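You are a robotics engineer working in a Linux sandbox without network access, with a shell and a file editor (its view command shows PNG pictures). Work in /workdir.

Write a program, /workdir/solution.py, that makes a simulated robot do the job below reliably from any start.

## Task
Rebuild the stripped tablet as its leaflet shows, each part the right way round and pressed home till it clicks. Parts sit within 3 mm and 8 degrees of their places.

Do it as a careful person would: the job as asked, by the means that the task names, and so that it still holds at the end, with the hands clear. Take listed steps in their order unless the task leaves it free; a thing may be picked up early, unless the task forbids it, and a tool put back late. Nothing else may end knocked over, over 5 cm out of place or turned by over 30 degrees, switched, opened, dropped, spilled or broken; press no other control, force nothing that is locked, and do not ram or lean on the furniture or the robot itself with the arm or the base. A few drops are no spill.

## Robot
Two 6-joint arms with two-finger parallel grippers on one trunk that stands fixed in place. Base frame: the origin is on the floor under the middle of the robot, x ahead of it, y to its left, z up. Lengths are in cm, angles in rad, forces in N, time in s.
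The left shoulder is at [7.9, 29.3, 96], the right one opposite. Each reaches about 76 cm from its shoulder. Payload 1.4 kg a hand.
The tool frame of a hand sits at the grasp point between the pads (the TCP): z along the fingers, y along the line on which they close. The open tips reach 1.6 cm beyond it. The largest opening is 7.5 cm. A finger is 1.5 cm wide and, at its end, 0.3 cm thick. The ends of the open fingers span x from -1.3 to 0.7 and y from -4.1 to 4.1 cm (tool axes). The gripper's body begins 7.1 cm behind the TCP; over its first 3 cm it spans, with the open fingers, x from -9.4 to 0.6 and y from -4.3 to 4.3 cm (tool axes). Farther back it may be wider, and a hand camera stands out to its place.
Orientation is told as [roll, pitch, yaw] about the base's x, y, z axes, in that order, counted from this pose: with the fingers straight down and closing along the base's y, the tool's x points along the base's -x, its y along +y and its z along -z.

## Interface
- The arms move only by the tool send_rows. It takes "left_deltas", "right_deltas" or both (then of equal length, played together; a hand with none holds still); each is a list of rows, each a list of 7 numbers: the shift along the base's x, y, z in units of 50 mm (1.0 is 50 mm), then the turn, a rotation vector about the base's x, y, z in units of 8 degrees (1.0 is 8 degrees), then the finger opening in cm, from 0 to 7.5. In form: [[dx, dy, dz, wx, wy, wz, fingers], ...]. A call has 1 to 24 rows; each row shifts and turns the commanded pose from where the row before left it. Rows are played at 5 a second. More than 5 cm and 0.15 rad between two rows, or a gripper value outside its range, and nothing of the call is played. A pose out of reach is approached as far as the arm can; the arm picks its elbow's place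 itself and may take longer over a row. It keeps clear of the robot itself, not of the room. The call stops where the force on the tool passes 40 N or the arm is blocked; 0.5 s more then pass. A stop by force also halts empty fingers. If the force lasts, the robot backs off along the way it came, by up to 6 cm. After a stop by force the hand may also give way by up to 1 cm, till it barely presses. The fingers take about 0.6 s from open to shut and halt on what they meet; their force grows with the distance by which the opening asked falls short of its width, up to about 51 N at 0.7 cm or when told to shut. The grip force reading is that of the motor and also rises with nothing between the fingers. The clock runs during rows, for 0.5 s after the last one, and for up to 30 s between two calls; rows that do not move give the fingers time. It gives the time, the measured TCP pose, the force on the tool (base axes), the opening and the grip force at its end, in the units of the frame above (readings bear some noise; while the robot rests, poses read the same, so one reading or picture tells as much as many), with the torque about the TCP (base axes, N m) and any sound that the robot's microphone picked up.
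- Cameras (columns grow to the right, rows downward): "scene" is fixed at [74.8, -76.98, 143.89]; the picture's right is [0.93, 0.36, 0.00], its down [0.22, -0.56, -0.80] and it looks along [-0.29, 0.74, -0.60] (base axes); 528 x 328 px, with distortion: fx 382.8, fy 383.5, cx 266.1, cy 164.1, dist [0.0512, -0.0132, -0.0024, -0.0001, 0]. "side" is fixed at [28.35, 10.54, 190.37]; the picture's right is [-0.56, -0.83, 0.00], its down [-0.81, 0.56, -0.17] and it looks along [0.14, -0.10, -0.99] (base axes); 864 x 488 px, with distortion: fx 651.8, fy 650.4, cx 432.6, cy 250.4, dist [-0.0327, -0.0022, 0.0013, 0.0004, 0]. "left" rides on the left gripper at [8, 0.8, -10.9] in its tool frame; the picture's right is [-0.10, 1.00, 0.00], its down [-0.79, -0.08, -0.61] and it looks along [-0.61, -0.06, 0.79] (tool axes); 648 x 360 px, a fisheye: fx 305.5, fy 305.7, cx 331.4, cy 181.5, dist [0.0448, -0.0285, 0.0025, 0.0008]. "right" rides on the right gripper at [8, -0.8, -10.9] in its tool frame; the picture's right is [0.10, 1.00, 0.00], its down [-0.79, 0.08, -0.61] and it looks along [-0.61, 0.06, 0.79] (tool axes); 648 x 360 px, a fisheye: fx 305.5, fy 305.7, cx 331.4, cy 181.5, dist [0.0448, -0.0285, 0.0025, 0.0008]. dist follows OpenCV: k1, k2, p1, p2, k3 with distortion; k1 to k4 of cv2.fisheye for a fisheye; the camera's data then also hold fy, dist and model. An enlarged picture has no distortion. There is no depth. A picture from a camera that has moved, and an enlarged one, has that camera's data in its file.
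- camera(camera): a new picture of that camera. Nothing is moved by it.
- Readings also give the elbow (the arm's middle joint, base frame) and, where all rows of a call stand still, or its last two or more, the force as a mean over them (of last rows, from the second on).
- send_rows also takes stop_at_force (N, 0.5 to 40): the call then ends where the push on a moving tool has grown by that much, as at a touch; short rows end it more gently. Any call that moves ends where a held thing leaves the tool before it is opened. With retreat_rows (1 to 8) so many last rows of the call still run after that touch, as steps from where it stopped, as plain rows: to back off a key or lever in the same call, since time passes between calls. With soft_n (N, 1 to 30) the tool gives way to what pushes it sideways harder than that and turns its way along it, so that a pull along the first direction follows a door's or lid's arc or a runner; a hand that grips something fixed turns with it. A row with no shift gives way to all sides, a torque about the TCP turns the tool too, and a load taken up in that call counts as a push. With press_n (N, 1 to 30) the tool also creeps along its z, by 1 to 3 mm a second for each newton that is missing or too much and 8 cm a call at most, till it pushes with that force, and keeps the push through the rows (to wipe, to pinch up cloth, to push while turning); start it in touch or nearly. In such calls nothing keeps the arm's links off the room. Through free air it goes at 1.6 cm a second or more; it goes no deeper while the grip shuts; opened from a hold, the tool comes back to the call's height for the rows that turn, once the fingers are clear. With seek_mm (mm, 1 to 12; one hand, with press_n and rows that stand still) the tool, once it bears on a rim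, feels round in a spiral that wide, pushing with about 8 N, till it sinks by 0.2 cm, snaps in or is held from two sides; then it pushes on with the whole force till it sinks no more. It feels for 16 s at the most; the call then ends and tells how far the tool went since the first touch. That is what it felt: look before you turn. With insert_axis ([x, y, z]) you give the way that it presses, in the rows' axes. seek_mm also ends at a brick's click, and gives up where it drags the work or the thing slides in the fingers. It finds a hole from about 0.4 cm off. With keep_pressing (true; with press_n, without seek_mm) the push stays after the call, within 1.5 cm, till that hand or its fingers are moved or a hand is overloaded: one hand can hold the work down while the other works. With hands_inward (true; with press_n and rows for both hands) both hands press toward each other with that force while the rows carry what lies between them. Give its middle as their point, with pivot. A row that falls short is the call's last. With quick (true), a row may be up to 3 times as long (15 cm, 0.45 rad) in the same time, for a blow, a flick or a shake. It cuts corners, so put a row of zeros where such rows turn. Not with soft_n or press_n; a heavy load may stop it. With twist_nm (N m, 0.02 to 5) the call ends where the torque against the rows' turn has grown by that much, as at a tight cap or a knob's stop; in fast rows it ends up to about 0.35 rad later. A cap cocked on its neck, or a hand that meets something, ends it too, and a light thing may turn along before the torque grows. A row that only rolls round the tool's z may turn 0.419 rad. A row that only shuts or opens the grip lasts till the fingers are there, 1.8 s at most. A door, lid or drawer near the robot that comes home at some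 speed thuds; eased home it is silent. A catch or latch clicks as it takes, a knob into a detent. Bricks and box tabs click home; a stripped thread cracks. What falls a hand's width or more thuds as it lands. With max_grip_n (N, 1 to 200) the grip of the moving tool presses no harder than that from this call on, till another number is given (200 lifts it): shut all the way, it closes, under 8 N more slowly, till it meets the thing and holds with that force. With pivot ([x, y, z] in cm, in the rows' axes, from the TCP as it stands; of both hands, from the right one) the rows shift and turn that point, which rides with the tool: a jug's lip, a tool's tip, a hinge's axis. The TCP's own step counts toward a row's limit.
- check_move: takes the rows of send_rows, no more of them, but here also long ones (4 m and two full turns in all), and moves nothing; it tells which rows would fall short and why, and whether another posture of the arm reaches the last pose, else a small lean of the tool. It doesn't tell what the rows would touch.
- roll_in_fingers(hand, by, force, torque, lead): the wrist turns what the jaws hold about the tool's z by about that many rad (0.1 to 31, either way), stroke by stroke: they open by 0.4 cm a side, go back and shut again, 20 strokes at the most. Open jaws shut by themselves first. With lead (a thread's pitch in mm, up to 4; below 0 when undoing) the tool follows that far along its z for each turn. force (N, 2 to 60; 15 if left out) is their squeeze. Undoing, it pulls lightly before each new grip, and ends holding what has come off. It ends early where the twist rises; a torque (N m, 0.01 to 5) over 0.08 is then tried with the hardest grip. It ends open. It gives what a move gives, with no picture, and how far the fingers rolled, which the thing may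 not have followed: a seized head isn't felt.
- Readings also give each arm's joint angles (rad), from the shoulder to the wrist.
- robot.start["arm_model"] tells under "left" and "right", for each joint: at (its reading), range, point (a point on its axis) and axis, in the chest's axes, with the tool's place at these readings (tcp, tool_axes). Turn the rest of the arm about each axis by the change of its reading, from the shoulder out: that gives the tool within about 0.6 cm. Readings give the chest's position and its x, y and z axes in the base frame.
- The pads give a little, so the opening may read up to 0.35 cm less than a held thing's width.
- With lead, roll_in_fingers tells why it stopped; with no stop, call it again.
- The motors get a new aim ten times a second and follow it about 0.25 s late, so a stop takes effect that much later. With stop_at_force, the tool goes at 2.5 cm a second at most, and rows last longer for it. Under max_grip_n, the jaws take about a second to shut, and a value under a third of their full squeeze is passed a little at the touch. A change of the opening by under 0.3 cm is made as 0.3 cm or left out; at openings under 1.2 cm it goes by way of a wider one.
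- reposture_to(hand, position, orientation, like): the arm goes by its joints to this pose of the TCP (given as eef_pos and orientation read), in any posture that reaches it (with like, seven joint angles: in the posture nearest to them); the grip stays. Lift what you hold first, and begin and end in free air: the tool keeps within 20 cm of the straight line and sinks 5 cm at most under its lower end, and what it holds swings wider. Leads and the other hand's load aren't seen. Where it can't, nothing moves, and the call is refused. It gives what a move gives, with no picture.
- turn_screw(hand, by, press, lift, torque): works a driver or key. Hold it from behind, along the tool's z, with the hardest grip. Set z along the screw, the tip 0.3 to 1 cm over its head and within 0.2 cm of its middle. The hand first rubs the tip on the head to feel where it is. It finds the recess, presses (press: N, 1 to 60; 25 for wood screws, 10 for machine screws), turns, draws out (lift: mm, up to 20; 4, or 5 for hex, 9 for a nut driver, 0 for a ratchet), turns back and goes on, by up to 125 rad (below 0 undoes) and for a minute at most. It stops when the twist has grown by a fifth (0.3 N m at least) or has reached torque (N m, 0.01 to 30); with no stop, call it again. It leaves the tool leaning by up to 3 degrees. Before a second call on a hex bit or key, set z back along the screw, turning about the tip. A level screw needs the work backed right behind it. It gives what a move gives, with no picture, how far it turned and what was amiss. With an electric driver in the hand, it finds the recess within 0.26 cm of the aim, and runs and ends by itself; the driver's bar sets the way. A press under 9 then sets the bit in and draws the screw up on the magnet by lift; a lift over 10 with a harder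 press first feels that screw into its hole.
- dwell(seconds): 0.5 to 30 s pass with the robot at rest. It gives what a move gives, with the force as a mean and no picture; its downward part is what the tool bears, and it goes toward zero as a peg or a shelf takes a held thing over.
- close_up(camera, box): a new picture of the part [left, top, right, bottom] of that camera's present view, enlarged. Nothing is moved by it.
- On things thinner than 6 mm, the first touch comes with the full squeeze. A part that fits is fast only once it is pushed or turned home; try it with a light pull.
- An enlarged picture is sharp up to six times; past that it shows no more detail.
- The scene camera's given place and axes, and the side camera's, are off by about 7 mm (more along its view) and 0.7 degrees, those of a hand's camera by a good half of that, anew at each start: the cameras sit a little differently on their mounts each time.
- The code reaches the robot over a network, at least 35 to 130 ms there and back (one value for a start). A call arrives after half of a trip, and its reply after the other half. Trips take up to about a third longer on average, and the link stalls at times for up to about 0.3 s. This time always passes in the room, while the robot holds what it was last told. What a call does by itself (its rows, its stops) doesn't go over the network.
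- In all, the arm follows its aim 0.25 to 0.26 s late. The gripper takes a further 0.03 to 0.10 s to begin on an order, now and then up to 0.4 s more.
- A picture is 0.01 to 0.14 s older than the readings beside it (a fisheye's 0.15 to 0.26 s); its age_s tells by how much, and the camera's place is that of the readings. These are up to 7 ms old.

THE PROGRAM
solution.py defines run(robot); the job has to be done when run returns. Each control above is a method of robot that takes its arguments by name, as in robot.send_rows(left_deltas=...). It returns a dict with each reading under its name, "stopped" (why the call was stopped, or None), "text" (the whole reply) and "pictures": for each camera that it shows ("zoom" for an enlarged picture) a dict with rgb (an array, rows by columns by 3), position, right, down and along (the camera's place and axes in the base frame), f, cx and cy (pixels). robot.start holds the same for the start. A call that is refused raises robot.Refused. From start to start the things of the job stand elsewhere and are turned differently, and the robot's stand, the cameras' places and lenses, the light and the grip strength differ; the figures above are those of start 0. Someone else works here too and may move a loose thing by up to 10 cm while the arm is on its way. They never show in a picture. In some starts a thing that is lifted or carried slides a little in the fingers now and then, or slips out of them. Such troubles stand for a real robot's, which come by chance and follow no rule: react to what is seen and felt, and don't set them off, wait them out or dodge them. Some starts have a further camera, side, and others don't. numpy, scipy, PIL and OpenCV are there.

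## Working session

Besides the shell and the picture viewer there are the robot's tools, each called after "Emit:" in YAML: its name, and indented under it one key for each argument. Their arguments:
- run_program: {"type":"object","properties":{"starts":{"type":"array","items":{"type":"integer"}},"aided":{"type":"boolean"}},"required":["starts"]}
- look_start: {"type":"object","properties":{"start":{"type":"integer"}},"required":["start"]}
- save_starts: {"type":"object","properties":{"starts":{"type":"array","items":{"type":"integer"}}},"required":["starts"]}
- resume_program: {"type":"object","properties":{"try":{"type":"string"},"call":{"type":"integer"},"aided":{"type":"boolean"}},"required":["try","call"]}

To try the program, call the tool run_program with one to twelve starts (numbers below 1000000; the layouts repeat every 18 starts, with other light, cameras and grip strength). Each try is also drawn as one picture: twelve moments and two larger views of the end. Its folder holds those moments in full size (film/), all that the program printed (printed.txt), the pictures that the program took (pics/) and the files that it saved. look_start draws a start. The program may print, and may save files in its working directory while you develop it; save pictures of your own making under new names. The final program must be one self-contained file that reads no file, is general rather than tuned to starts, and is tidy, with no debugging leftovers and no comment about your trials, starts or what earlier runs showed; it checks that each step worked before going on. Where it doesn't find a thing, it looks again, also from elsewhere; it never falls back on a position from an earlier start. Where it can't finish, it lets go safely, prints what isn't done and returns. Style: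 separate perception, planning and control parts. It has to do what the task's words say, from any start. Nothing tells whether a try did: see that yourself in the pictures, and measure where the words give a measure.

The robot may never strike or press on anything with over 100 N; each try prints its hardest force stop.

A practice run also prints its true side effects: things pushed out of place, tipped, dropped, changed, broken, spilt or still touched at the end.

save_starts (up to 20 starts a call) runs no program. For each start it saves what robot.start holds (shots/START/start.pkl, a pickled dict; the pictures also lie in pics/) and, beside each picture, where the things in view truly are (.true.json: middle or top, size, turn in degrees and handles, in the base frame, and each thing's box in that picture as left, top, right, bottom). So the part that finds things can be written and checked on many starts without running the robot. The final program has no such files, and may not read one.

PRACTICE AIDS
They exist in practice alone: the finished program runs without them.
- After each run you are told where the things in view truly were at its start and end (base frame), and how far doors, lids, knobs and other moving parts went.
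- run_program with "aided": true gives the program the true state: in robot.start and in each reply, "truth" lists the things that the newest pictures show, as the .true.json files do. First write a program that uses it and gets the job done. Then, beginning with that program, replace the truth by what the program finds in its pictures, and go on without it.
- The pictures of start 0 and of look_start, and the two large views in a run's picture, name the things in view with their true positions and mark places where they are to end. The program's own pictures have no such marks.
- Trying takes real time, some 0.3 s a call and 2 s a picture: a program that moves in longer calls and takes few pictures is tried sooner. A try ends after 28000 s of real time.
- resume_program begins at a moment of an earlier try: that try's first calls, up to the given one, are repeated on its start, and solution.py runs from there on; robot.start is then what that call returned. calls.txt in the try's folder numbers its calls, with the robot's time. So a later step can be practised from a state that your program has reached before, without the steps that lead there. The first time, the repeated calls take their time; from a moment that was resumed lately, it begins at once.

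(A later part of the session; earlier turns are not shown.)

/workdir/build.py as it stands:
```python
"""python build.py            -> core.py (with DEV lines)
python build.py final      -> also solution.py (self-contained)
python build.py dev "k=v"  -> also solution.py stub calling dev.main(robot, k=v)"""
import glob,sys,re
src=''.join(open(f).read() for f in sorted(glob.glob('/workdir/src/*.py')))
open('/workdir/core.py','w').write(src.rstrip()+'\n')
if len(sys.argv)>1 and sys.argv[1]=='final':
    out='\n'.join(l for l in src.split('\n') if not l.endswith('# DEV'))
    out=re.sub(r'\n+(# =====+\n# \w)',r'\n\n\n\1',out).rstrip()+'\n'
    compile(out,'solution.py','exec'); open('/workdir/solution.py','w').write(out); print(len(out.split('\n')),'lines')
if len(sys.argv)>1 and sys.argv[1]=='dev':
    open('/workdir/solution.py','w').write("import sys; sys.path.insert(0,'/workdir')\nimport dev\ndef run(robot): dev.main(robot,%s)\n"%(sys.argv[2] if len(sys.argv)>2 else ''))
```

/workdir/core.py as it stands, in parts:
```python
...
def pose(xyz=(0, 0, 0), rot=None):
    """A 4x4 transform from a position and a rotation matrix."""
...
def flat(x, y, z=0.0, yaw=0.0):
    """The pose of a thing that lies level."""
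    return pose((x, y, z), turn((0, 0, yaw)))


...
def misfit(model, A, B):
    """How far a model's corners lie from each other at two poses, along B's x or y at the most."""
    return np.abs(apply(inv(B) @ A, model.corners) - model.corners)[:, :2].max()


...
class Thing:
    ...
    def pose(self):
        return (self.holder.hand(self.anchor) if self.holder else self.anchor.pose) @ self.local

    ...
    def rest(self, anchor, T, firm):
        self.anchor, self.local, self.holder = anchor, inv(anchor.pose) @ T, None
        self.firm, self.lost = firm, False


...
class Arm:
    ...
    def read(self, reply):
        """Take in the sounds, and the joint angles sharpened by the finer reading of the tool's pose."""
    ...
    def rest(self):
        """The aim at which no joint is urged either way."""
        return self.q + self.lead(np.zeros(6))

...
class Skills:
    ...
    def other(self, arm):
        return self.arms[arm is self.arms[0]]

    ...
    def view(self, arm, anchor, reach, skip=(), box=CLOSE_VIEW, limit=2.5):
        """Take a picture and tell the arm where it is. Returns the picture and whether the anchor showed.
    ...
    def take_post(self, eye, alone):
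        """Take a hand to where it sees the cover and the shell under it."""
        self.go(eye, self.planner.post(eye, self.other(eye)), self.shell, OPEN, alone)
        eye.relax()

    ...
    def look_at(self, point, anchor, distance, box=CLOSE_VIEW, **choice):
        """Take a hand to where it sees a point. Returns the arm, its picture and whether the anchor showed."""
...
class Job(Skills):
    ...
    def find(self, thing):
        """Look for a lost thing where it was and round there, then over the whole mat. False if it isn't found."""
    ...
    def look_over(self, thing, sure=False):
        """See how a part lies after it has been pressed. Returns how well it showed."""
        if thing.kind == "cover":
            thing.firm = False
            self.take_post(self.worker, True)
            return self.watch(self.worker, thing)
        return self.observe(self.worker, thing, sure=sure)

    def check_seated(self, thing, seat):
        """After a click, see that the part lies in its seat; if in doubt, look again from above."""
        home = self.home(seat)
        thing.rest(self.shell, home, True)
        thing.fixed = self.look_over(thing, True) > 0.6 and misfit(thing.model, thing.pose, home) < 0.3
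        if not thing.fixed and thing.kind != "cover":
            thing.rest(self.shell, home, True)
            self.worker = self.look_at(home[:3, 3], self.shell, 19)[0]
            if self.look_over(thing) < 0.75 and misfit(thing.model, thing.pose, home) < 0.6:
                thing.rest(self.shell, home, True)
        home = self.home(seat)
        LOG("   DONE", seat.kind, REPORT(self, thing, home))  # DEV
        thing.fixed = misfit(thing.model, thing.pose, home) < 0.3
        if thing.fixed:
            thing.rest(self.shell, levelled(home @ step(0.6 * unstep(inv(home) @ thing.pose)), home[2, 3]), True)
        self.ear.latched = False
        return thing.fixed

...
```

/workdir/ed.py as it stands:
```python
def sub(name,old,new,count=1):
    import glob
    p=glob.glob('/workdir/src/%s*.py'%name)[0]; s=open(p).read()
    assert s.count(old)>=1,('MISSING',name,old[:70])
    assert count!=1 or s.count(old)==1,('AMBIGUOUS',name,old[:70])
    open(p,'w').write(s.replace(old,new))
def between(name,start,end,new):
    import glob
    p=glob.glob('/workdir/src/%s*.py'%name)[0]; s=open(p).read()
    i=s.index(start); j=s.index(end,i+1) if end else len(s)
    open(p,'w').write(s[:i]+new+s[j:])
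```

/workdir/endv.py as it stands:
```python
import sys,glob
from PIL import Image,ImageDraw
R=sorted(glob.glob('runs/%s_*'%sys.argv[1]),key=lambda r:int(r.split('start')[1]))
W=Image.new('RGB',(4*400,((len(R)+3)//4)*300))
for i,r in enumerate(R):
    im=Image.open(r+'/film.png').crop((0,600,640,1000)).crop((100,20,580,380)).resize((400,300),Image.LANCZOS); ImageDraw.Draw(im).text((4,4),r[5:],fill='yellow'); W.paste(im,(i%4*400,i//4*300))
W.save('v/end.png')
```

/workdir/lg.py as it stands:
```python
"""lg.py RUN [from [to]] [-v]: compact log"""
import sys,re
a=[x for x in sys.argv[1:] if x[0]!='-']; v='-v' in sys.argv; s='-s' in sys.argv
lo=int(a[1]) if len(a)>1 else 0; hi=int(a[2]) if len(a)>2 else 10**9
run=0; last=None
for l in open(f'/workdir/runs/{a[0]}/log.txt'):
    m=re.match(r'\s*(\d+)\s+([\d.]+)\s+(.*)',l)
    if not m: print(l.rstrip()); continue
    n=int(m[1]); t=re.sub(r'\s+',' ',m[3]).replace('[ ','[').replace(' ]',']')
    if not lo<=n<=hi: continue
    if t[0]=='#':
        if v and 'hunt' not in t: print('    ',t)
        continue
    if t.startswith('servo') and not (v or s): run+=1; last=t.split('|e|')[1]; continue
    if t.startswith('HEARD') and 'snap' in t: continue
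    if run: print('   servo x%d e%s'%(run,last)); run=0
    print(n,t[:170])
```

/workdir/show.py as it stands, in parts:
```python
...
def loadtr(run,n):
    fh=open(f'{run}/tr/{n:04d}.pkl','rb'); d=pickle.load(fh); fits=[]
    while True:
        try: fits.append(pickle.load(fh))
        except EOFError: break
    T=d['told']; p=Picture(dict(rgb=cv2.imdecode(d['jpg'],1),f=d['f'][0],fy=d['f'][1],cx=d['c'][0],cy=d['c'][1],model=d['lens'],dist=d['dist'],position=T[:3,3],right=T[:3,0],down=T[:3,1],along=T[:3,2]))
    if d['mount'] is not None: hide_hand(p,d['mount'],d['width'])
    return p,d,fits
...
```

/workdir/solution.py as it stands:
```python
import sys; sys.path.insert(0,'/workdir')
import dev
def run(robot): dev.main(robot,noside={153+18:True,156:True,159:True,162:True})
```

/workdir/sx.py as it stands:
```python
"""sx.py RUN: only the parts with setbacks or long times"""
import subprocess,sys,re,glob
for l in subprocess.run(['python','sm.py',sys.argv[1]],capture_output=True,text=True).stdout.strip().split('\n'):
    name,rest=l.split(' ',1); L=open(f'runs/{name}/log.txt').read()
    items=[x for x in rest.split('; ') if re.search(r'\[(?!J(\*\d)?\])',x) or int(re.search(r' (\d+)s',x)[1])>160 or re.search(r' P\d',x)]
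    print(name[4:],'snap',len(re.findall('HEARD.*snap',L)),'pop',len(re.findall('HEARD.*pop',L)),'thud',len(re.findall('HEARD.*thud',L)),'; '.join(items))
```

View /workdir/v/a.png

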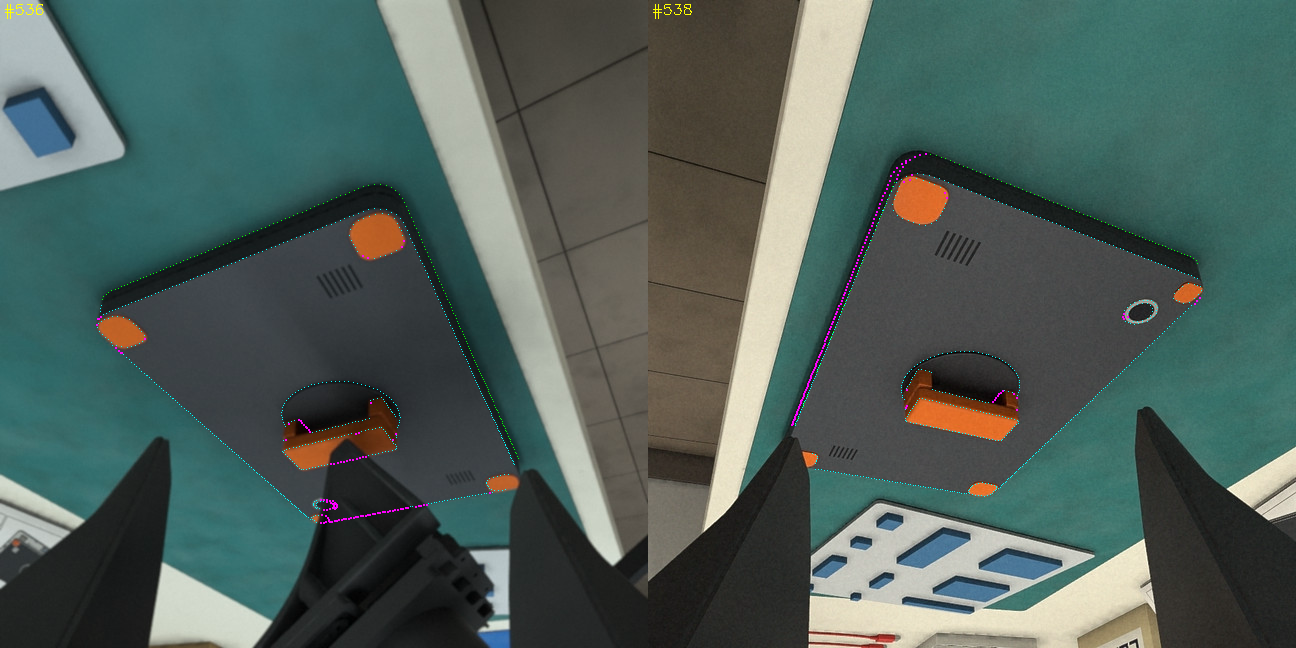

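```bash
cd /workdir; grep -l "DONE cover \[-0.406" runs/*/log.txt; cat > t72.py <<'E'
from show import *
import glob,re
np.set_printoptions(precision=3,suppress=True)
home=flat(0,0,0.13); S,C=MODELS['shell'],MODELS['cover']
for f in sorted(glob.glob('runs/050*/log.txt')+glob.glob('runs/04[127]*/log.txt')):
    t=open(f).read(); i=t.find('DONE cover')
    if i<0: continue
    n=int(re.findall(r'#(\d+) measure cover',t[:i])[-1])
    try: p,d,fits=loadtr(f[:-8],n)
    except Exception: continue
    sh=[T for tag,g,c,s in fits if tag=='sight' for k,T in g if k=='shell']; cv=[g[0][1] for tag,g,c,s in fits if tag=='measure cover']
    if not sh: continue
    sh,cv=sh[-1],cv[-1]
    both=fit(p,[(S,np.eye(4)),(C,home)],sh,(0.8,0.8,0.2,0.01,0.01,0.05),slack=0.5)
    alone=fit(p,[(S,np.eye(4))],both.pose,(0.2,0.2,0.1,0.005,0.005,0.01),[(C,both.pose@home)],0.1)
    print(f[5:-8],'was %.2f'%misfit(C,cv,sh@home),'both score %.2f'%both.score,'alone %.2f %d'%(alone.score,alone.count),'now %.2f'%misfit(C,cv,alone.pose@home))
E
python t72.py
```

```text
runs/050_start157/log.txt
041_start120 was 0.04 both score 0.90 alone 1.00 163 now 0.04
041_start121 was 0.06 both score 0.88 alone 0.99 180 now 0.07
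041_start122 was 0.05 both score 0.90 alone 1.00 175 now 0.04
041_start123 was 0.03 both score 0.91 alone 1.00 175 now 0.03
041_start124 was 0.04 both score 0.89 alone 1.00 179 now 0.01
041_start125 was 0.03 both score 0.90 alone 1.00 181 now 0.02
041_start126 was 0.01 both score 0.88 alone 1.00 176 now 0.03
041_start127 was 0.03 both score 0.89 alone 1.00 189 now 0.03
041_start128 was 0.02 both score 0.88 alone 1.00 174 now 0.02
041_start129 was 0.03 both score 0.88 alone 1.00 185 now 0.02
041_start130 was 0.08 both score 0.87 alone 1.00 81 now 0.07
041_start131 was 0.01 both score 0.88 alone 1.00 170 now 0.01
042_start132 was 0.02 both score 0.88 alone 1.00 182 now 0.02
042_start133 was 0.02 both score 0.88 alone 1.00 170 now 0.01
042_start134 was 0.01 both score 0.91 alone 1.00 174 now 0.02
042_start136 was 0.02 both score 0.89 alone 1.00 176 now 0.02
042_start137 was 0.04 both score 0.88 alone 1.00 175 now 0.03
042_start138 was 0.01 both score 0.89 alone 1.00 183 now 0.01
042_start139 was 0.01 both score 0.89 alone 1.00 175 now 0.02
042_start140 was 0.03 both score 0.90 alone 1.00 188 now 0.04
042_start141 was 0.02 both score 0.89 alone 1.00 183 now 0.02
042_start142 was 0.04 both score 0.89 alone 1.00 184 now 0.03
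042_start143 was 0.02 both score 0.87 alone 1.00 183 now 0.02
047_start146 was 0.02 both score 0.95 alone 0.99 172 now 0.01
047_start147 was 0.03 both score 0.89 alone 1.00 175 now 0.03
047_start148 was 0.02 both score 0.90 alone 1.00 179 now 0.03
047_start153 was 0.03 both score 0.88 alone 1.00 168 now 0.03
050_start156 was 0.05 both score 0.96 alone 1.00 176 now 0.05
050_start157 was 0.92 both score 0.97 alone 1.00 187 now 0.03
050_start158 was 0.05 both score 0.96 alone 1.00 184 now 0.05
050_start159 was 0.06 both score 0.96 alone 1.00 179 now 0.05
050_start160 was 0.03 both score 0.96 alone 1.00 179 now 0.04
050_start161 was 0.04 both score 0.96 alone 1.00 178 now 0.04
050_start162 was 0.04 both score 0.96 alone 1.00 180 now 0.04
050_start163 was 0.03 both score 0.96 alone 1.00 188 now 0.05
050_start164 was 0.02 both score 0.97 alone 1.00 181 now 0.01
050_start165 was 0.02 both score 0.96 alone 1.00 177 now 0.04
050_start171 was 0.06 both score 0.96 alone 1.00 183 now 0.07
050_start182 was 0.47 both score 0.97 alone 0.99 177 now 0.03
```

```bash
cd /workdir; python lg.py 050_start157 | sed -n '/== fit cover/,$p' | grep -v "WAY 0.00\|servo" | cut -c1-170 | awk 'NR<22 || /SETBACK|DONE|route|pushed|STOPPED/' | head -70; grep "HEARD" runs/050_start157/log.txt | tail -3; python endv.py 050
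```

```text
1444 CHECKPOINT 1444 == fit cover pics 453 real 2600s cpu 316s
1444 route left cost 1.0 + 0.2 pitch 20 at [0. 1.295 1.9] w 2.4 open 3.4 4.359999999999999 [-28.364 -1.201 0.07 -0. -0. -1.709] tilt 0.00
1449 SETBACK the cover is not where it was
1452 oddity 0.176 [48.845 35.53 75.05]
1455 JUMP [0.485 0.059 -0.074 -0.003 -0.003 -0.001] doubt 0.13
1457 JUMP [0.411 0.087 -0.071 -0.003 -0.006 -0.001] doubt 0.13
1458 oddity 0.188 [47.657 26.303 75.05]
1458 found cover 0.95 [62.801 36.998 74.271] yaw 93 tilt 0
1458 route left cost 2.2 + 0.2 pitch 28 at [-0. -1.931 1.9] w 2.4 open 3.4 4.359999999999999 [-28.364 -1.201 0.07 -0. -0. -1.709] tilt 0.00
1470 SETBACK the cover is not where it was
1473 oddity 0.168 [48.343 35.558 75.05]
1476 oddity 0.187 [47.646 26.558 75.05]
1476 found cover 0.94 [62.801 36.978 74.129] yaw 93 tilt 0
1476 route left cost 2.3 + 0.2 pitch 20 at [0. 1.295 1.9] w 2.4 open 3.4 4.359999999999999 [-28.364 -1.201 0.07 -0. -0. -1.709] tilt 0.00
1513 closed w 2.34 tips at [-0.018 1.122 2.024]
1525 landed [0.429 0.04 0.177 0.003 -0.023 -0.] gap -0.12 drop 0.00
1529 lies [0.261 -0.003 0.046 -0.005 0. 0.004]
1529 route left cost 0.3 + 0.1 pitch 10 at [-0. -0.4 1.9] w 2.4 open 3.4 4.359999999999999 final tilt 0.00
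1549 closed w 2.34 tips at [0.014 -0.408 1.82]
1559 watch [-0.107 -0.18 5.596 -0.003 0.01 0.003] 
1561 watch [-0.039 -0.141 1.172 -0.004 0.008 -0.002] 
1595 pushed 12 lag 5.7 tip [-0.064 -0.034 2.895]
1596 pushed 18 lag 8.1 tip [-0.061 -0.04 2.939]
1597 pushed 24 lag 10.5 tip [-0.07 -0.041 2.941]
1598 pushed 30 lag 12.7 tip [-0.085 0.009 2.827]
1605 DONE cover [-0.406 -0.127 -0.11 -0.002 0.002 0.003] 
1605 route left cost 0.1 + 0.1 pitch 10 at [-0. -0.4 1.9] w 2.4 open 3.4 4.359999999999999 final tilt 0.00
1698 SETBACK the hand can't be steered to its place
1698 route left cost 0.0 + 0.1 pitch 9 at [0.01 -0.398 1.93] w 2.5 open 3.5 None final tilt 0.00
1761 pushed 12 lag 5.4 tip [0.032 0.069 2.875]
1762 pushed 18 lag 7.8 tip [-0.027 0.071 2.868]
1763 pushed 24 lag 10.2 tip [-0.037 0.034 2.854]
1764 pushed 30 lag 12.5 tip [-0.022 0.055 2.807]
1771 route left cost 0.1 + 0.1 pitch 10 at [-0. -0.4 1.9] w 2.4 open 3.4 4.359999999999999 final tilt 0.00
1882 SETBACK the hand can't be steered to its place
1882 route left cost 0.0 + 0.1 pitch 9 at [0.005 -0.527 1.674] w 2.5 open 3.5 None final tilt 0.00
1918 pushed 12 lag 4.8 tip [-0.255 -0.029 2.907]
1919 pushed 18 lag 7.2 tip [-0.251 -0.025 2.906]
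1920 pushed 24 lag 9.5 tip [-0.28 -0.005 2.872]
1921 pushed 30 lag 11.9 tip [-0.26 0.003 2.887]
1940 pushed 12 lag 3.7 tip [-8.108 -3.104 0.628]
1941 pushed 18 lag 5.4 tip [-8.118 -3.073 0.615]
1942 pushed 24 lag 7.0 tip [-8.104 -3.068 0.632]
1943 pushed 30 lag 8.6 tip [-8.1 -3.079 0.613]
1944 pushed 36 lag 10.2 tip [-8.133 -3.149 0.626]
1968 pushed 12 lag 7.7 tip [7.995 2.847 0.563]
1969 pushed 18 lag 11.2 tip [7.956 2.793 0.533]
1970 pushed 24 lag 14.6 tip [7.977 2.804 0.534]
1971 pushed 30 lag 18.0 tip [7.955 2.78 0.529]
1972 STOPPED send_rows stopped in row 5 (left hand): the arm was blocked (hand on something outside); the commanded pose is now the measured one
1991 pushed 12 lag 5.7 tip [-0.156 -0.214 2.958]
1992 pushed 18 lag 8.1 tip [-0.148 -0.167 2.951]
1993 pushed 24 lag 10.4 tip [-0.146 -0.18 2.987]
1994 pushed 30 lag 12.7 tip [-0.164 -0.204 2.968]
1995 pushed 36 lag 15.0 tip [-0.157 -0.203 2.925]
2007 DONE cover [0.006 0.012 0.03 0.001 -0.004 -0.001] 
2023 SETBACK the shell or a tray has moved
2041 SETBACK the shell or a tray has moved
1365 1725.7    HEARD heard: snap
1439 1818.7    HEARD heard: snap
1598 2032.0    HEARD heard: snap
```

View /workdir/v/end.png

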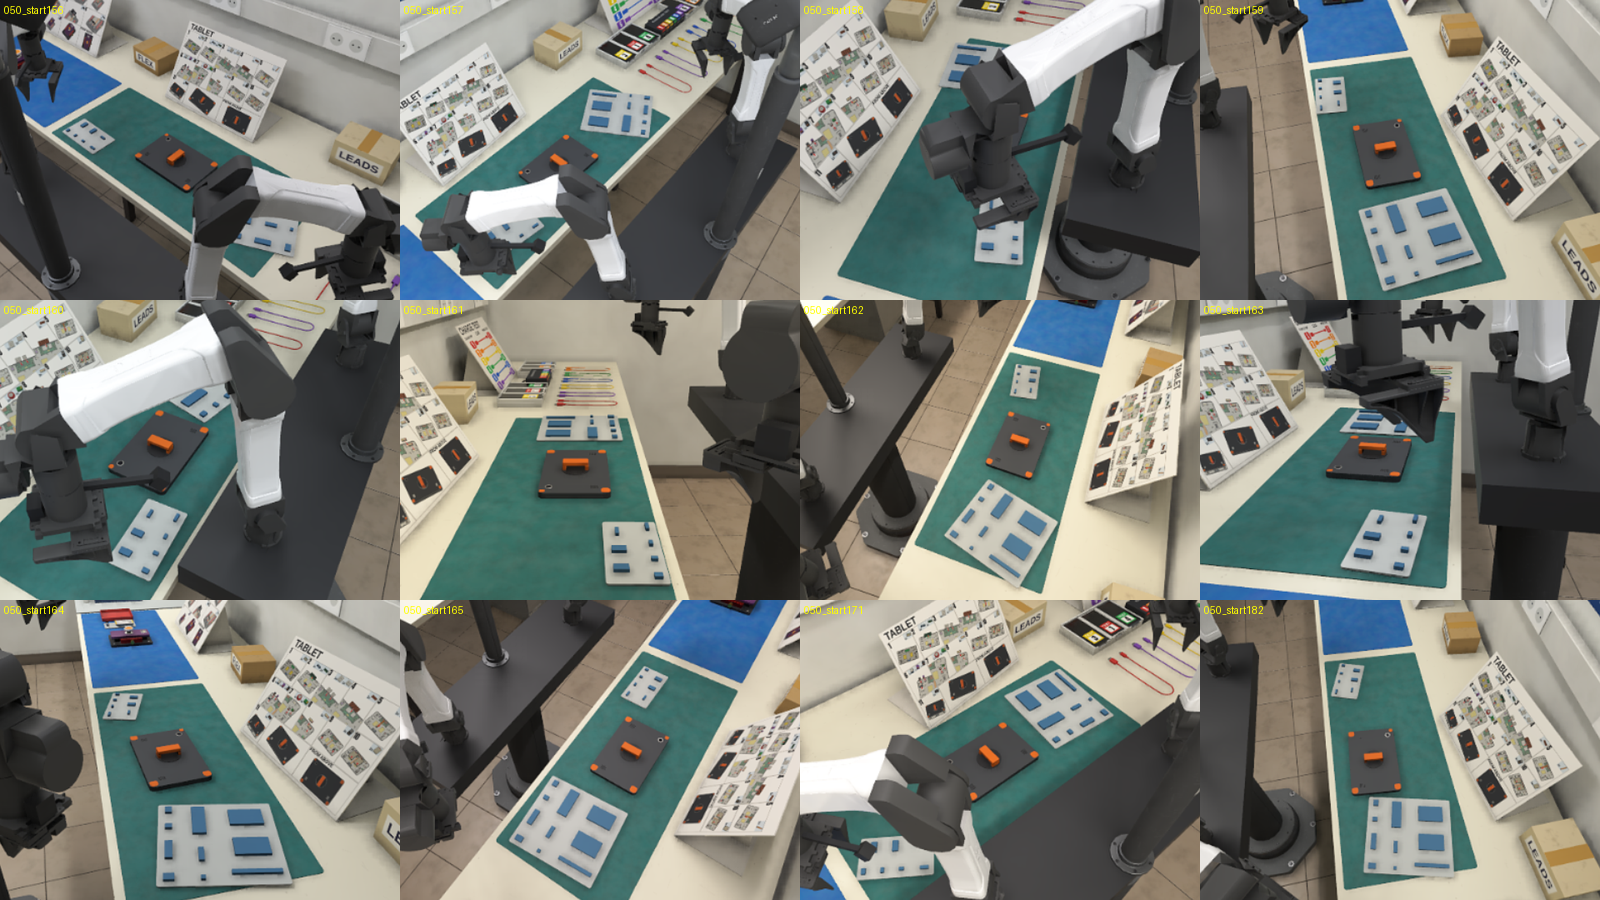

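```bash
cd /workdir; cat > e44.py <<'E'
from ed import *
sub('60','''            thing.firm = False
            self.take_post(self.worker, True)
''','''            self.take_post(self.worker, True)
            self.view(self.worker, self.shell, 3.0)     # first with the cover as a landmark, for the shell hardly shows
            thing.firm = False
''')
sub('60','''        """After a click, see that the part lies in its seat; if in doubt, look again from above."""''',
'''        """After a click, see that the part lies in its seat; if in doubt, look again from elsewhere."""''')
sub('60','''        if not thing.fixed and thing.kind != "cover":
            thing.rest(self.shell, home, True)
            self.worker = self.look_at(home[:3, 3], self.shell, 19)[0]
            if self.look_over(thing) < 0.75 and misfit(thing.model, thing.pose, home) < 0.6:
                thing.rest(self.shell, home, True)
''','''        if not thing.fixed:
            thing.rest(self.shell, home, True)
            covered = thing.kind == "cover"
            self.worker = self.other(self.worker) if covered else self.look_at(home[:3, 3], self.shell, 19)[0]
            if (self.look_over(thing) < 0.75 or covered) and misfit(thing.model, thing.pose, home) < 0.6:
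                thing.rest(self.shell, home, True)      # the click tells more than a vague view
''')
E
python e44.py; python build.py; python lg.py 050_start161 | sed -n '/DONE cover/,$p' | grep -v "servo" | cut -c1-170;  python lg.py 050_start161 | grep "shell at" | head -5; python sx.py 050 | sed -n '2p;10,12p'
```

```text
1269 DONE cover [0.02 0.02 -0.015 0.002 -0.003 0.001] 
1269 shell at [0.301 -7.257 0. 0. 0. 0.]
1269 slide cover right spot [-0. 0. 3.11] shift [4.997 0.182 0.] pitch 10
1281 went [4.607 0.231 -0.296] hand turned [-0.005 0.014 0.004] lag [-0.029 0.069 0. -0.08 0.015 -0.032]
1285 SETBACK the shell or a tray has moved
1285 shell at [0.113 -4.082 0. 0. 0. 0.002]
1285 slide cover right spot [-0. 0. 3.11] shift [4.083 0.092 0.] pitch 20
1296 went [2.957 -0.141 -0.323] hand turned [-0.008 0.044 0.005] lag [-0.027 0.079 -0.008 -0.084 0.04 -0.029]
1297 went [3.721 -0.109 -0.274] hand turned [-0.002 0.024 0.007] lag [-0.024 0.063 0.015 -0.114 0.053 -0.022]
1301 SETBACK the shell or a tray has moved
1301 shell at [-0.13 -3.642 0. 0. 0. 0.007]
1301 slide cover right spot [-0. 0. 3.11] shift [3.641 -0.148 0.] pitch 10
1310 went [2.99 0.088 -0.379] hand turned [-0. 0.024 0.005] lag [-0.034 0.072 0.006 -0.058 0.021 -0.028]
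1314 SETBACK the shell or a tray has moved
1314 shell at [-0.021 -3.131 0. 0. 0. 0.003]
1314 slide cover right spot [-0. 0. 3.11] shift [3.131 -0.037 0.] pitch 10
1324 went [2.453 -0.18 -0.396] hand turned [-0.012 0.027 0.013] lag [-0.029 0.065 0.013 -0.089 0.071 0.006]
1328 SETBACK the shell or a tray has moved
1328 shell at [0.076 -2.871 0. 0. 0. 0.008]
1328 slide cover right spot [-0. 0. 3.11] shift [2.872 0.061 0.] pitch 20
1338 went [1.804 -0.134 -0.37] hand turned [-0.013 0.045 0.003] lag [-0.029 0.068 0.017 -0.093 0.015 -0.031]
1339 went [1.982 -0.109 -0.352] hand turned [-0.012 0.039 0.005] lag [-0.031 0.054 0.038 -0.139 0.026 -0.032]
1340 went [2.124 -0.131 -0.354] hand turned [-0.009 0.034 0.004] lag [-0.032 0.043 0.051 -0.175 0.037 -0.031]
1346 SETBACK the shell or a tray has moved
1346 shell at [-0.085 -2.546 0. 0. 0. 0.008]
1346 slide cover right spot [-0. 0. 3.11] shift [2.546 -0.098 0.] pitch 20
1355 went [1.326 -0.24 -0.381] hand turned [-0.01 0.046 0.013] lag [-0.031 0.072 0.004 -0.088 0.066 -0.021]
1356 went [1.996 -0.323 -0.322] hand turned [-0.007 0.03 0.008] lag [-0.029 0.056 0.027 -0.125 0.076 -0.014]
1360 SETBACK the shell or a tray has moved
1360 shell at [-0.148 -2.408 0. 0. 0. 0.014]
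1360 slide cover right spot [-0. 0. 3.11] shift [2.407 -0.16 0.] pitch 20
1369 went [1.41 -0.275 -0.406] hand turned [-0.02 0.03 0.006] lag [-0.037 0.081 -0.002 -0.045 0.011 -0.027]
1370 went [2.345 -0.433 -0.319] hand turned [-0.006 0.014 -0.001] lag [-0.032 0.069 0.013 -0.062 0.016 -0.025]
1374 SETBACK the shell or a tray has moved
89 shell at [0. 0. 0. 0. 0. 0.]
104 shell at [0.329 -3.473 0. 0. 0. -0.001]
119 shell at [0.301 -7.257 0. 0. 0. 0.]
1269 shell at [0.301 -7.257 0. 0. 0. 0.]
1285 shell at [0.113 -4.082 0. 0. 0. 0.002]
start157 snap 18 pop 0 thud 0 surv@6 169s; clea@98 132s l4 [J*3,shell or a tray has moved*2]; smalcan@448 93s L2 [hand has met something]; mode@668 120s L2 f24 [slid]; ante@1083 108s L2 [J*3,hand has met something]; cove@1444 773s L8 P6 f36 [cover is not where it was*2,J*2,hand can't be steered to its*2,shell or a tray has moved*2]
start165 snap 19 pop 1 thud 0 clea@58 95s L2 [held thing left tool,battery is not in fingers]; clea@122 106s [J,shell or a tray has moved]; headsock@757 156s L3 [J*3,hand can't be steered to its]; batt@1212 89s L2 f18 [battery has moved,POP]; cove@1281 121s f24 [shell or a tray has moved]
start171 snap 18 pop 0 thud 0 heatsink@337 79s f24 [slid]; mode@437 400s L2 f18 [modem is not where it was,slid]; batt@1030 118s L2 f12 [held thing left tool,battery is not in fingers]; cove@1198 167s L3 f30 [cover is other way round,slid]
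start182 snap 18 pop 0 thud 0 clea@58 124s L2 [J*2,shell or a tray has moved,battery has moved]; clea@141 38s [battery has moved,shell or a tray has moved]; mainboar@163 173s l10 f24 [J*2]; mode@730 185s L3 f18 [slid,J*3]; cove@1642 2128s L20 P5 f24 [hand can't be steered to its*8,slid*2,cover does not show,out of reach*2,J*2,cover is not where it was,hand has met something]
```

```bash
cd /workdir; python lg.py 050_start171 | sed -n '/== fit cover/,$p' | grep -v "servo" | cut -c1-170 | head -50; grep "locate cover" runs/050_start171/log.txt; python lg.py 050_start171 | sed -n '/== fit modem/,/== fit selfie/p' | grep -v "servo" | cut -c1-170 | head -50
```

```text
1198 CHECKPOINT 1198 == fit cover pics 374 real 2581s cpu 438s
1198 route left cost 0.9 + 0.1 pitch 10 at [-0.4 0. 1.9] w 6.2 open 7.2 7.5 final tilt 0.00
1220 closed w 6.16 tips at [-0.481 0.009 1.85]
1231 watch [-0.007 -0.011 5.797 0.004 0.012 0.006] 
1231 WAY -0.48 cover
1233 watch [-0.113 -0.28 0.787 -0.004 0.012 -0.002] 
1233 WAY -0.41 cover
1237 watch [0.057 0.041 1.254 0.011 0.004 -0.004] 
1237 WAY -0.50 cover
1237 SETBACK the cover is the other way round
1237 route left cost 0.0 + 0.1 pitch 9 at [0.482 -0.008 1.849] w 6.3 open 7.3 None [-34.515 -7.664 0.07 0. 0. -0.61] tilt 0.00
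1244 SLID [-0.04 -0.007 -0.524 -0.002 0.011 0.006]
1254 landed [-0.019 0.005 0.061 -0.01 -0.006 -0.003] gap -0.10 drop 0.00
1258 lies [-0.024 0.006 -0.125 0.001 0.002 -0.002]
1258 route left cost 0.1 + 0.1 pitch 10 at [-0. -0.4 1.9] w 2.4 open 3.4 4.359999999999999 final tilt 0.00
1270 closed w 2.34 tips at [0.007 -0.488 1.91]
1279 watch [0.021 0.113 5.328 0.008 -0.002 0.013] 
1281 watch [-0.028 0.222 1.308 0.008 0.001 -0.004] 
1283 watch [0.229 0.433 1.277 0.016 -0.009 -0.003] 
1285 watch [0.295 0.413 1.274 0.015 -0.011 0.004] 
1288 watch [0.081 0.143 0.584 0.002 -0. 0.003] 
1288 landed [0.08 0.142 0.345 0.002 -0. 0.003] gap 0.33 drop 0.00
1291 watch [-0.022 0.037 0.251 -0.001 0.004 0.003] 
1291 landed [-0.021 0.035 0.013 -0.002 0.004 0.003] gap -0.05 drop 0.00
1296 watch [-0.008 0.035 0.251 -0. 0.003 0.003] 
1296 lies [-0.008 0.035 0.011 -0. 0.003 0.003]
1307 pushed 12 lag 4.1 tip [-0.059 -0.201 3.154]
1308 pushed 18 lag 5.8 tip [-0.057 -0.186 3.14]
1309 pushed 24 lag 7.5 tip [-0.053 -0.193 3.14]
1310 pushed 30 lag 9.1 tip [-0.09 -0.199 3.021]
1317 watch [0.031 0.026 0.086 -0.001 -0.002 0.004] 
1317 DONE cover [0.031 0.026 -0.044 -0.001 -0.002 0.004] 
  12    6.5         #4 locate cover scene 0.42 181
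  12    6.5         #4 locate cover scene 0.43 185
  13    6.5         #5 locate cover scene 0.43 187
  13    6.5         #5 locate cover scene 0.42 180
  14    6.5         #6 locate cover scene 0.39 171
  14    6.5         #6 locate cover scene 0.35 155
  17   15.1         #7 locate cover left 0.98 262
  17   15.1         #7 locate cover left 0.98 262
437 CHECKPOINT 437 == fit modem pics 143 real 1063s cpu 116s
437 route right cost 2.8 + 0.1 pitch 28 at [0.159 -0. -0.06] w 3.0 open 4.0 5.0 final tilt 0.00
450 SETBACK the modem is not where it was
456 oddity 0.433 [31.112 -37.633 75.05]
459 oddity 0.409 [30.863 -37.612 75.05]
465 oddity 0.379 [30.867 -37.562 75.05]
468 oddity 0.550 [31.161 -37.637 75.05]
471 oddity 0.400 [30.713 -37.599 75.05]
474 oddity 0.329 [29.825 -35.618 75.05]
477 oddity 0.432 [30.763 -37.604 75.05]
480 oddity 0.325 [29.576 -34.995 75.05]
483 oddity 0.403 [30.813 -37.608 75.05]
486 oddity 0.362 [33.105 -35.993 75.05]
489 oddity 0.398 [30.713 -37.599 75.05]
492 oddity 0.450 [31.46 -37.662 75.05]
495 oddity 0.373 [32.948 -36.081 75.05]
498 oddity 0.566 [30.564 -37.587 75.05]
501 oddity 0.622 [31.062 -37.629 75.05]
504 oddity 0.336 [32.989 -36.184 75.05]
504 found modem 0.66 [31.261 -35.737 75.406] yaw -95 tilt 1
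504 route right cost 4.2 + 0.1 pitch 28 at [0.159 -0. -0.06] w 3.0 open 4.0 5.0 final tilt 0.00
517 closed w 2.90 tips at [0.153 0.014 -0.096]
530 landed [-0.11 -0.043 0.046 -0.002 0.009 0.007] gap 0.03 drop 0.12
567 SLID [0.057 0.017 0.092 -0.001 0.045 -0.002]
567 landed [0.023 0.013 0.134 -0.002 0.018 -0.002] gap 0.11 drop 0.12
573 lies [-0.001 0.007 0. 0. 0. -0.004]
588 pushed 12 lag 3.7 tip [-0.155 -0.192 0.278]
589 pushed 18 lag 5.0 tip [-0.186 -0.16 0.172]
593 DONE modem [0.004 0.004 0. 0. 0. -0.001] TRUE modem [40.2, 12.3, 74.8] yaw -90.0 tilt 0 z [74.6, 75.0]
593 CHECKPOINT 593 == fit selfie camera pics 190 real 1681s cpu 340s
```

```bash
cd /workdir; python lg.py 050_start171 437 506 -v | cut -c1-140 | head -70; python show.py 050_start171 f 7 144 145 146 147 148
```

```text
     #126 sight 0.92 1857
     #126 measure ribbon 0.91 277
437 DONE ribbon [-0.002 -0.085 0. 0. 0. 0.001] TRUE tablet ribbon [37.6, 3.0, 75.0] yaw -90.0 tilt 0 z [74.8, 75.2]
437 CHECKPOINT 437 == fit modem pics 143 real 1063s cpu 116s
437 route right cost 2.8 + 0.1 pitch 28 at [0.159 -0. -0.06] w 3.0 open 4.0 5.0 final tilt 0.00
     #127 sight 0.95 1304
     #127 measure modem 0.85 240
     #128 sight 0.97 1091
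     #128 measure modem 0.84 223
     #128 measure modem 0.84 224
443 servo [-0.302 -0.962 -0.014 -0.04 -0.006] z -0.17 |e| 5.1
     #129 sight 0.97 1117
     #129 measure modem 0.84 235
     #129 measure modem 0.85 236
445 servo [-0.056 -0.248 -0.002 -0.01 -0.005] z -0.24 |e| 1.3
     #130 sight 0.96 1096
     #130 measure modem 0.83 232
     #130 measure modem 0.83 232
447 servo [0.021 0.097 0. 0.001 0.001] z -0.23 |e| 0.5
     #131 sight 0.97 1029
     #131 measure modem 0.77 199
     #131 measure modem 0.77 202
450 SETBACK the modem is not where it was
     #132 sight 0.79 539
456 oddity 0.433 [31.112 -37.633 75.05]
     #133 sight 0.74 689
459 oddity 0.409 [30.863 -37.612 75.05]
     #134 sight 0.63 146
     #135 sight 0.73 680
465 oddity 0.379 [30.867 -37.562 75.05]
     #136 sight 0.88 516
468 oddity 0.550 [31.161 -37.637 75.05]
     #137 sight 0.75 355
471 oddity 0.400 [30.713 -37.599 75.05]
     #138 sight 0.91 1794
474 oddity 0.329 [29.825 -35.618 75.05]
     #139 sight 0.77 368
477 oddity 0.432 [30.763 -37.604 75.05]
     #140 sight 0.82 765
480 oddity 0.325 [29.576 -34.995 75.05]
     #141 sight 0.73 649
483 oddity 0.403 [30.813 -37.608 75.05]
     #142 sight 0.70 326
486 oddity 0.362 [33.105 -35.993 75.05]
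     #143 sight 0.76 364
489 oddity 0.398 [30.713 -37.599 75.05]
     #144 sight 0.73 286
492 oddity 0.450 [31.46 -37.662 75.05]
     #145 sight 0.75 693
495 oddity 0.373 [32.948 -36.081 75.05]
     #146 sight 0.93 617
498 oddity 0.566 [30.564 -37.587 75.05]
     #147 sight 0.70 287
501 oddity 0.622 [31.062 -37.629 75.05]
     #148 sight 0.88 825
504 oddity 0.336 [32.989 -36.184 75.05]
504 found modem 0.66 [31.261 -35.737 75.406] yaw -95 tilt 1
504 route right cost 4.2 + 0.1 pitch 28 at [0.159 -0. -0.06] w 3.0 open 4.0 5.0 final tilt 0.00
```

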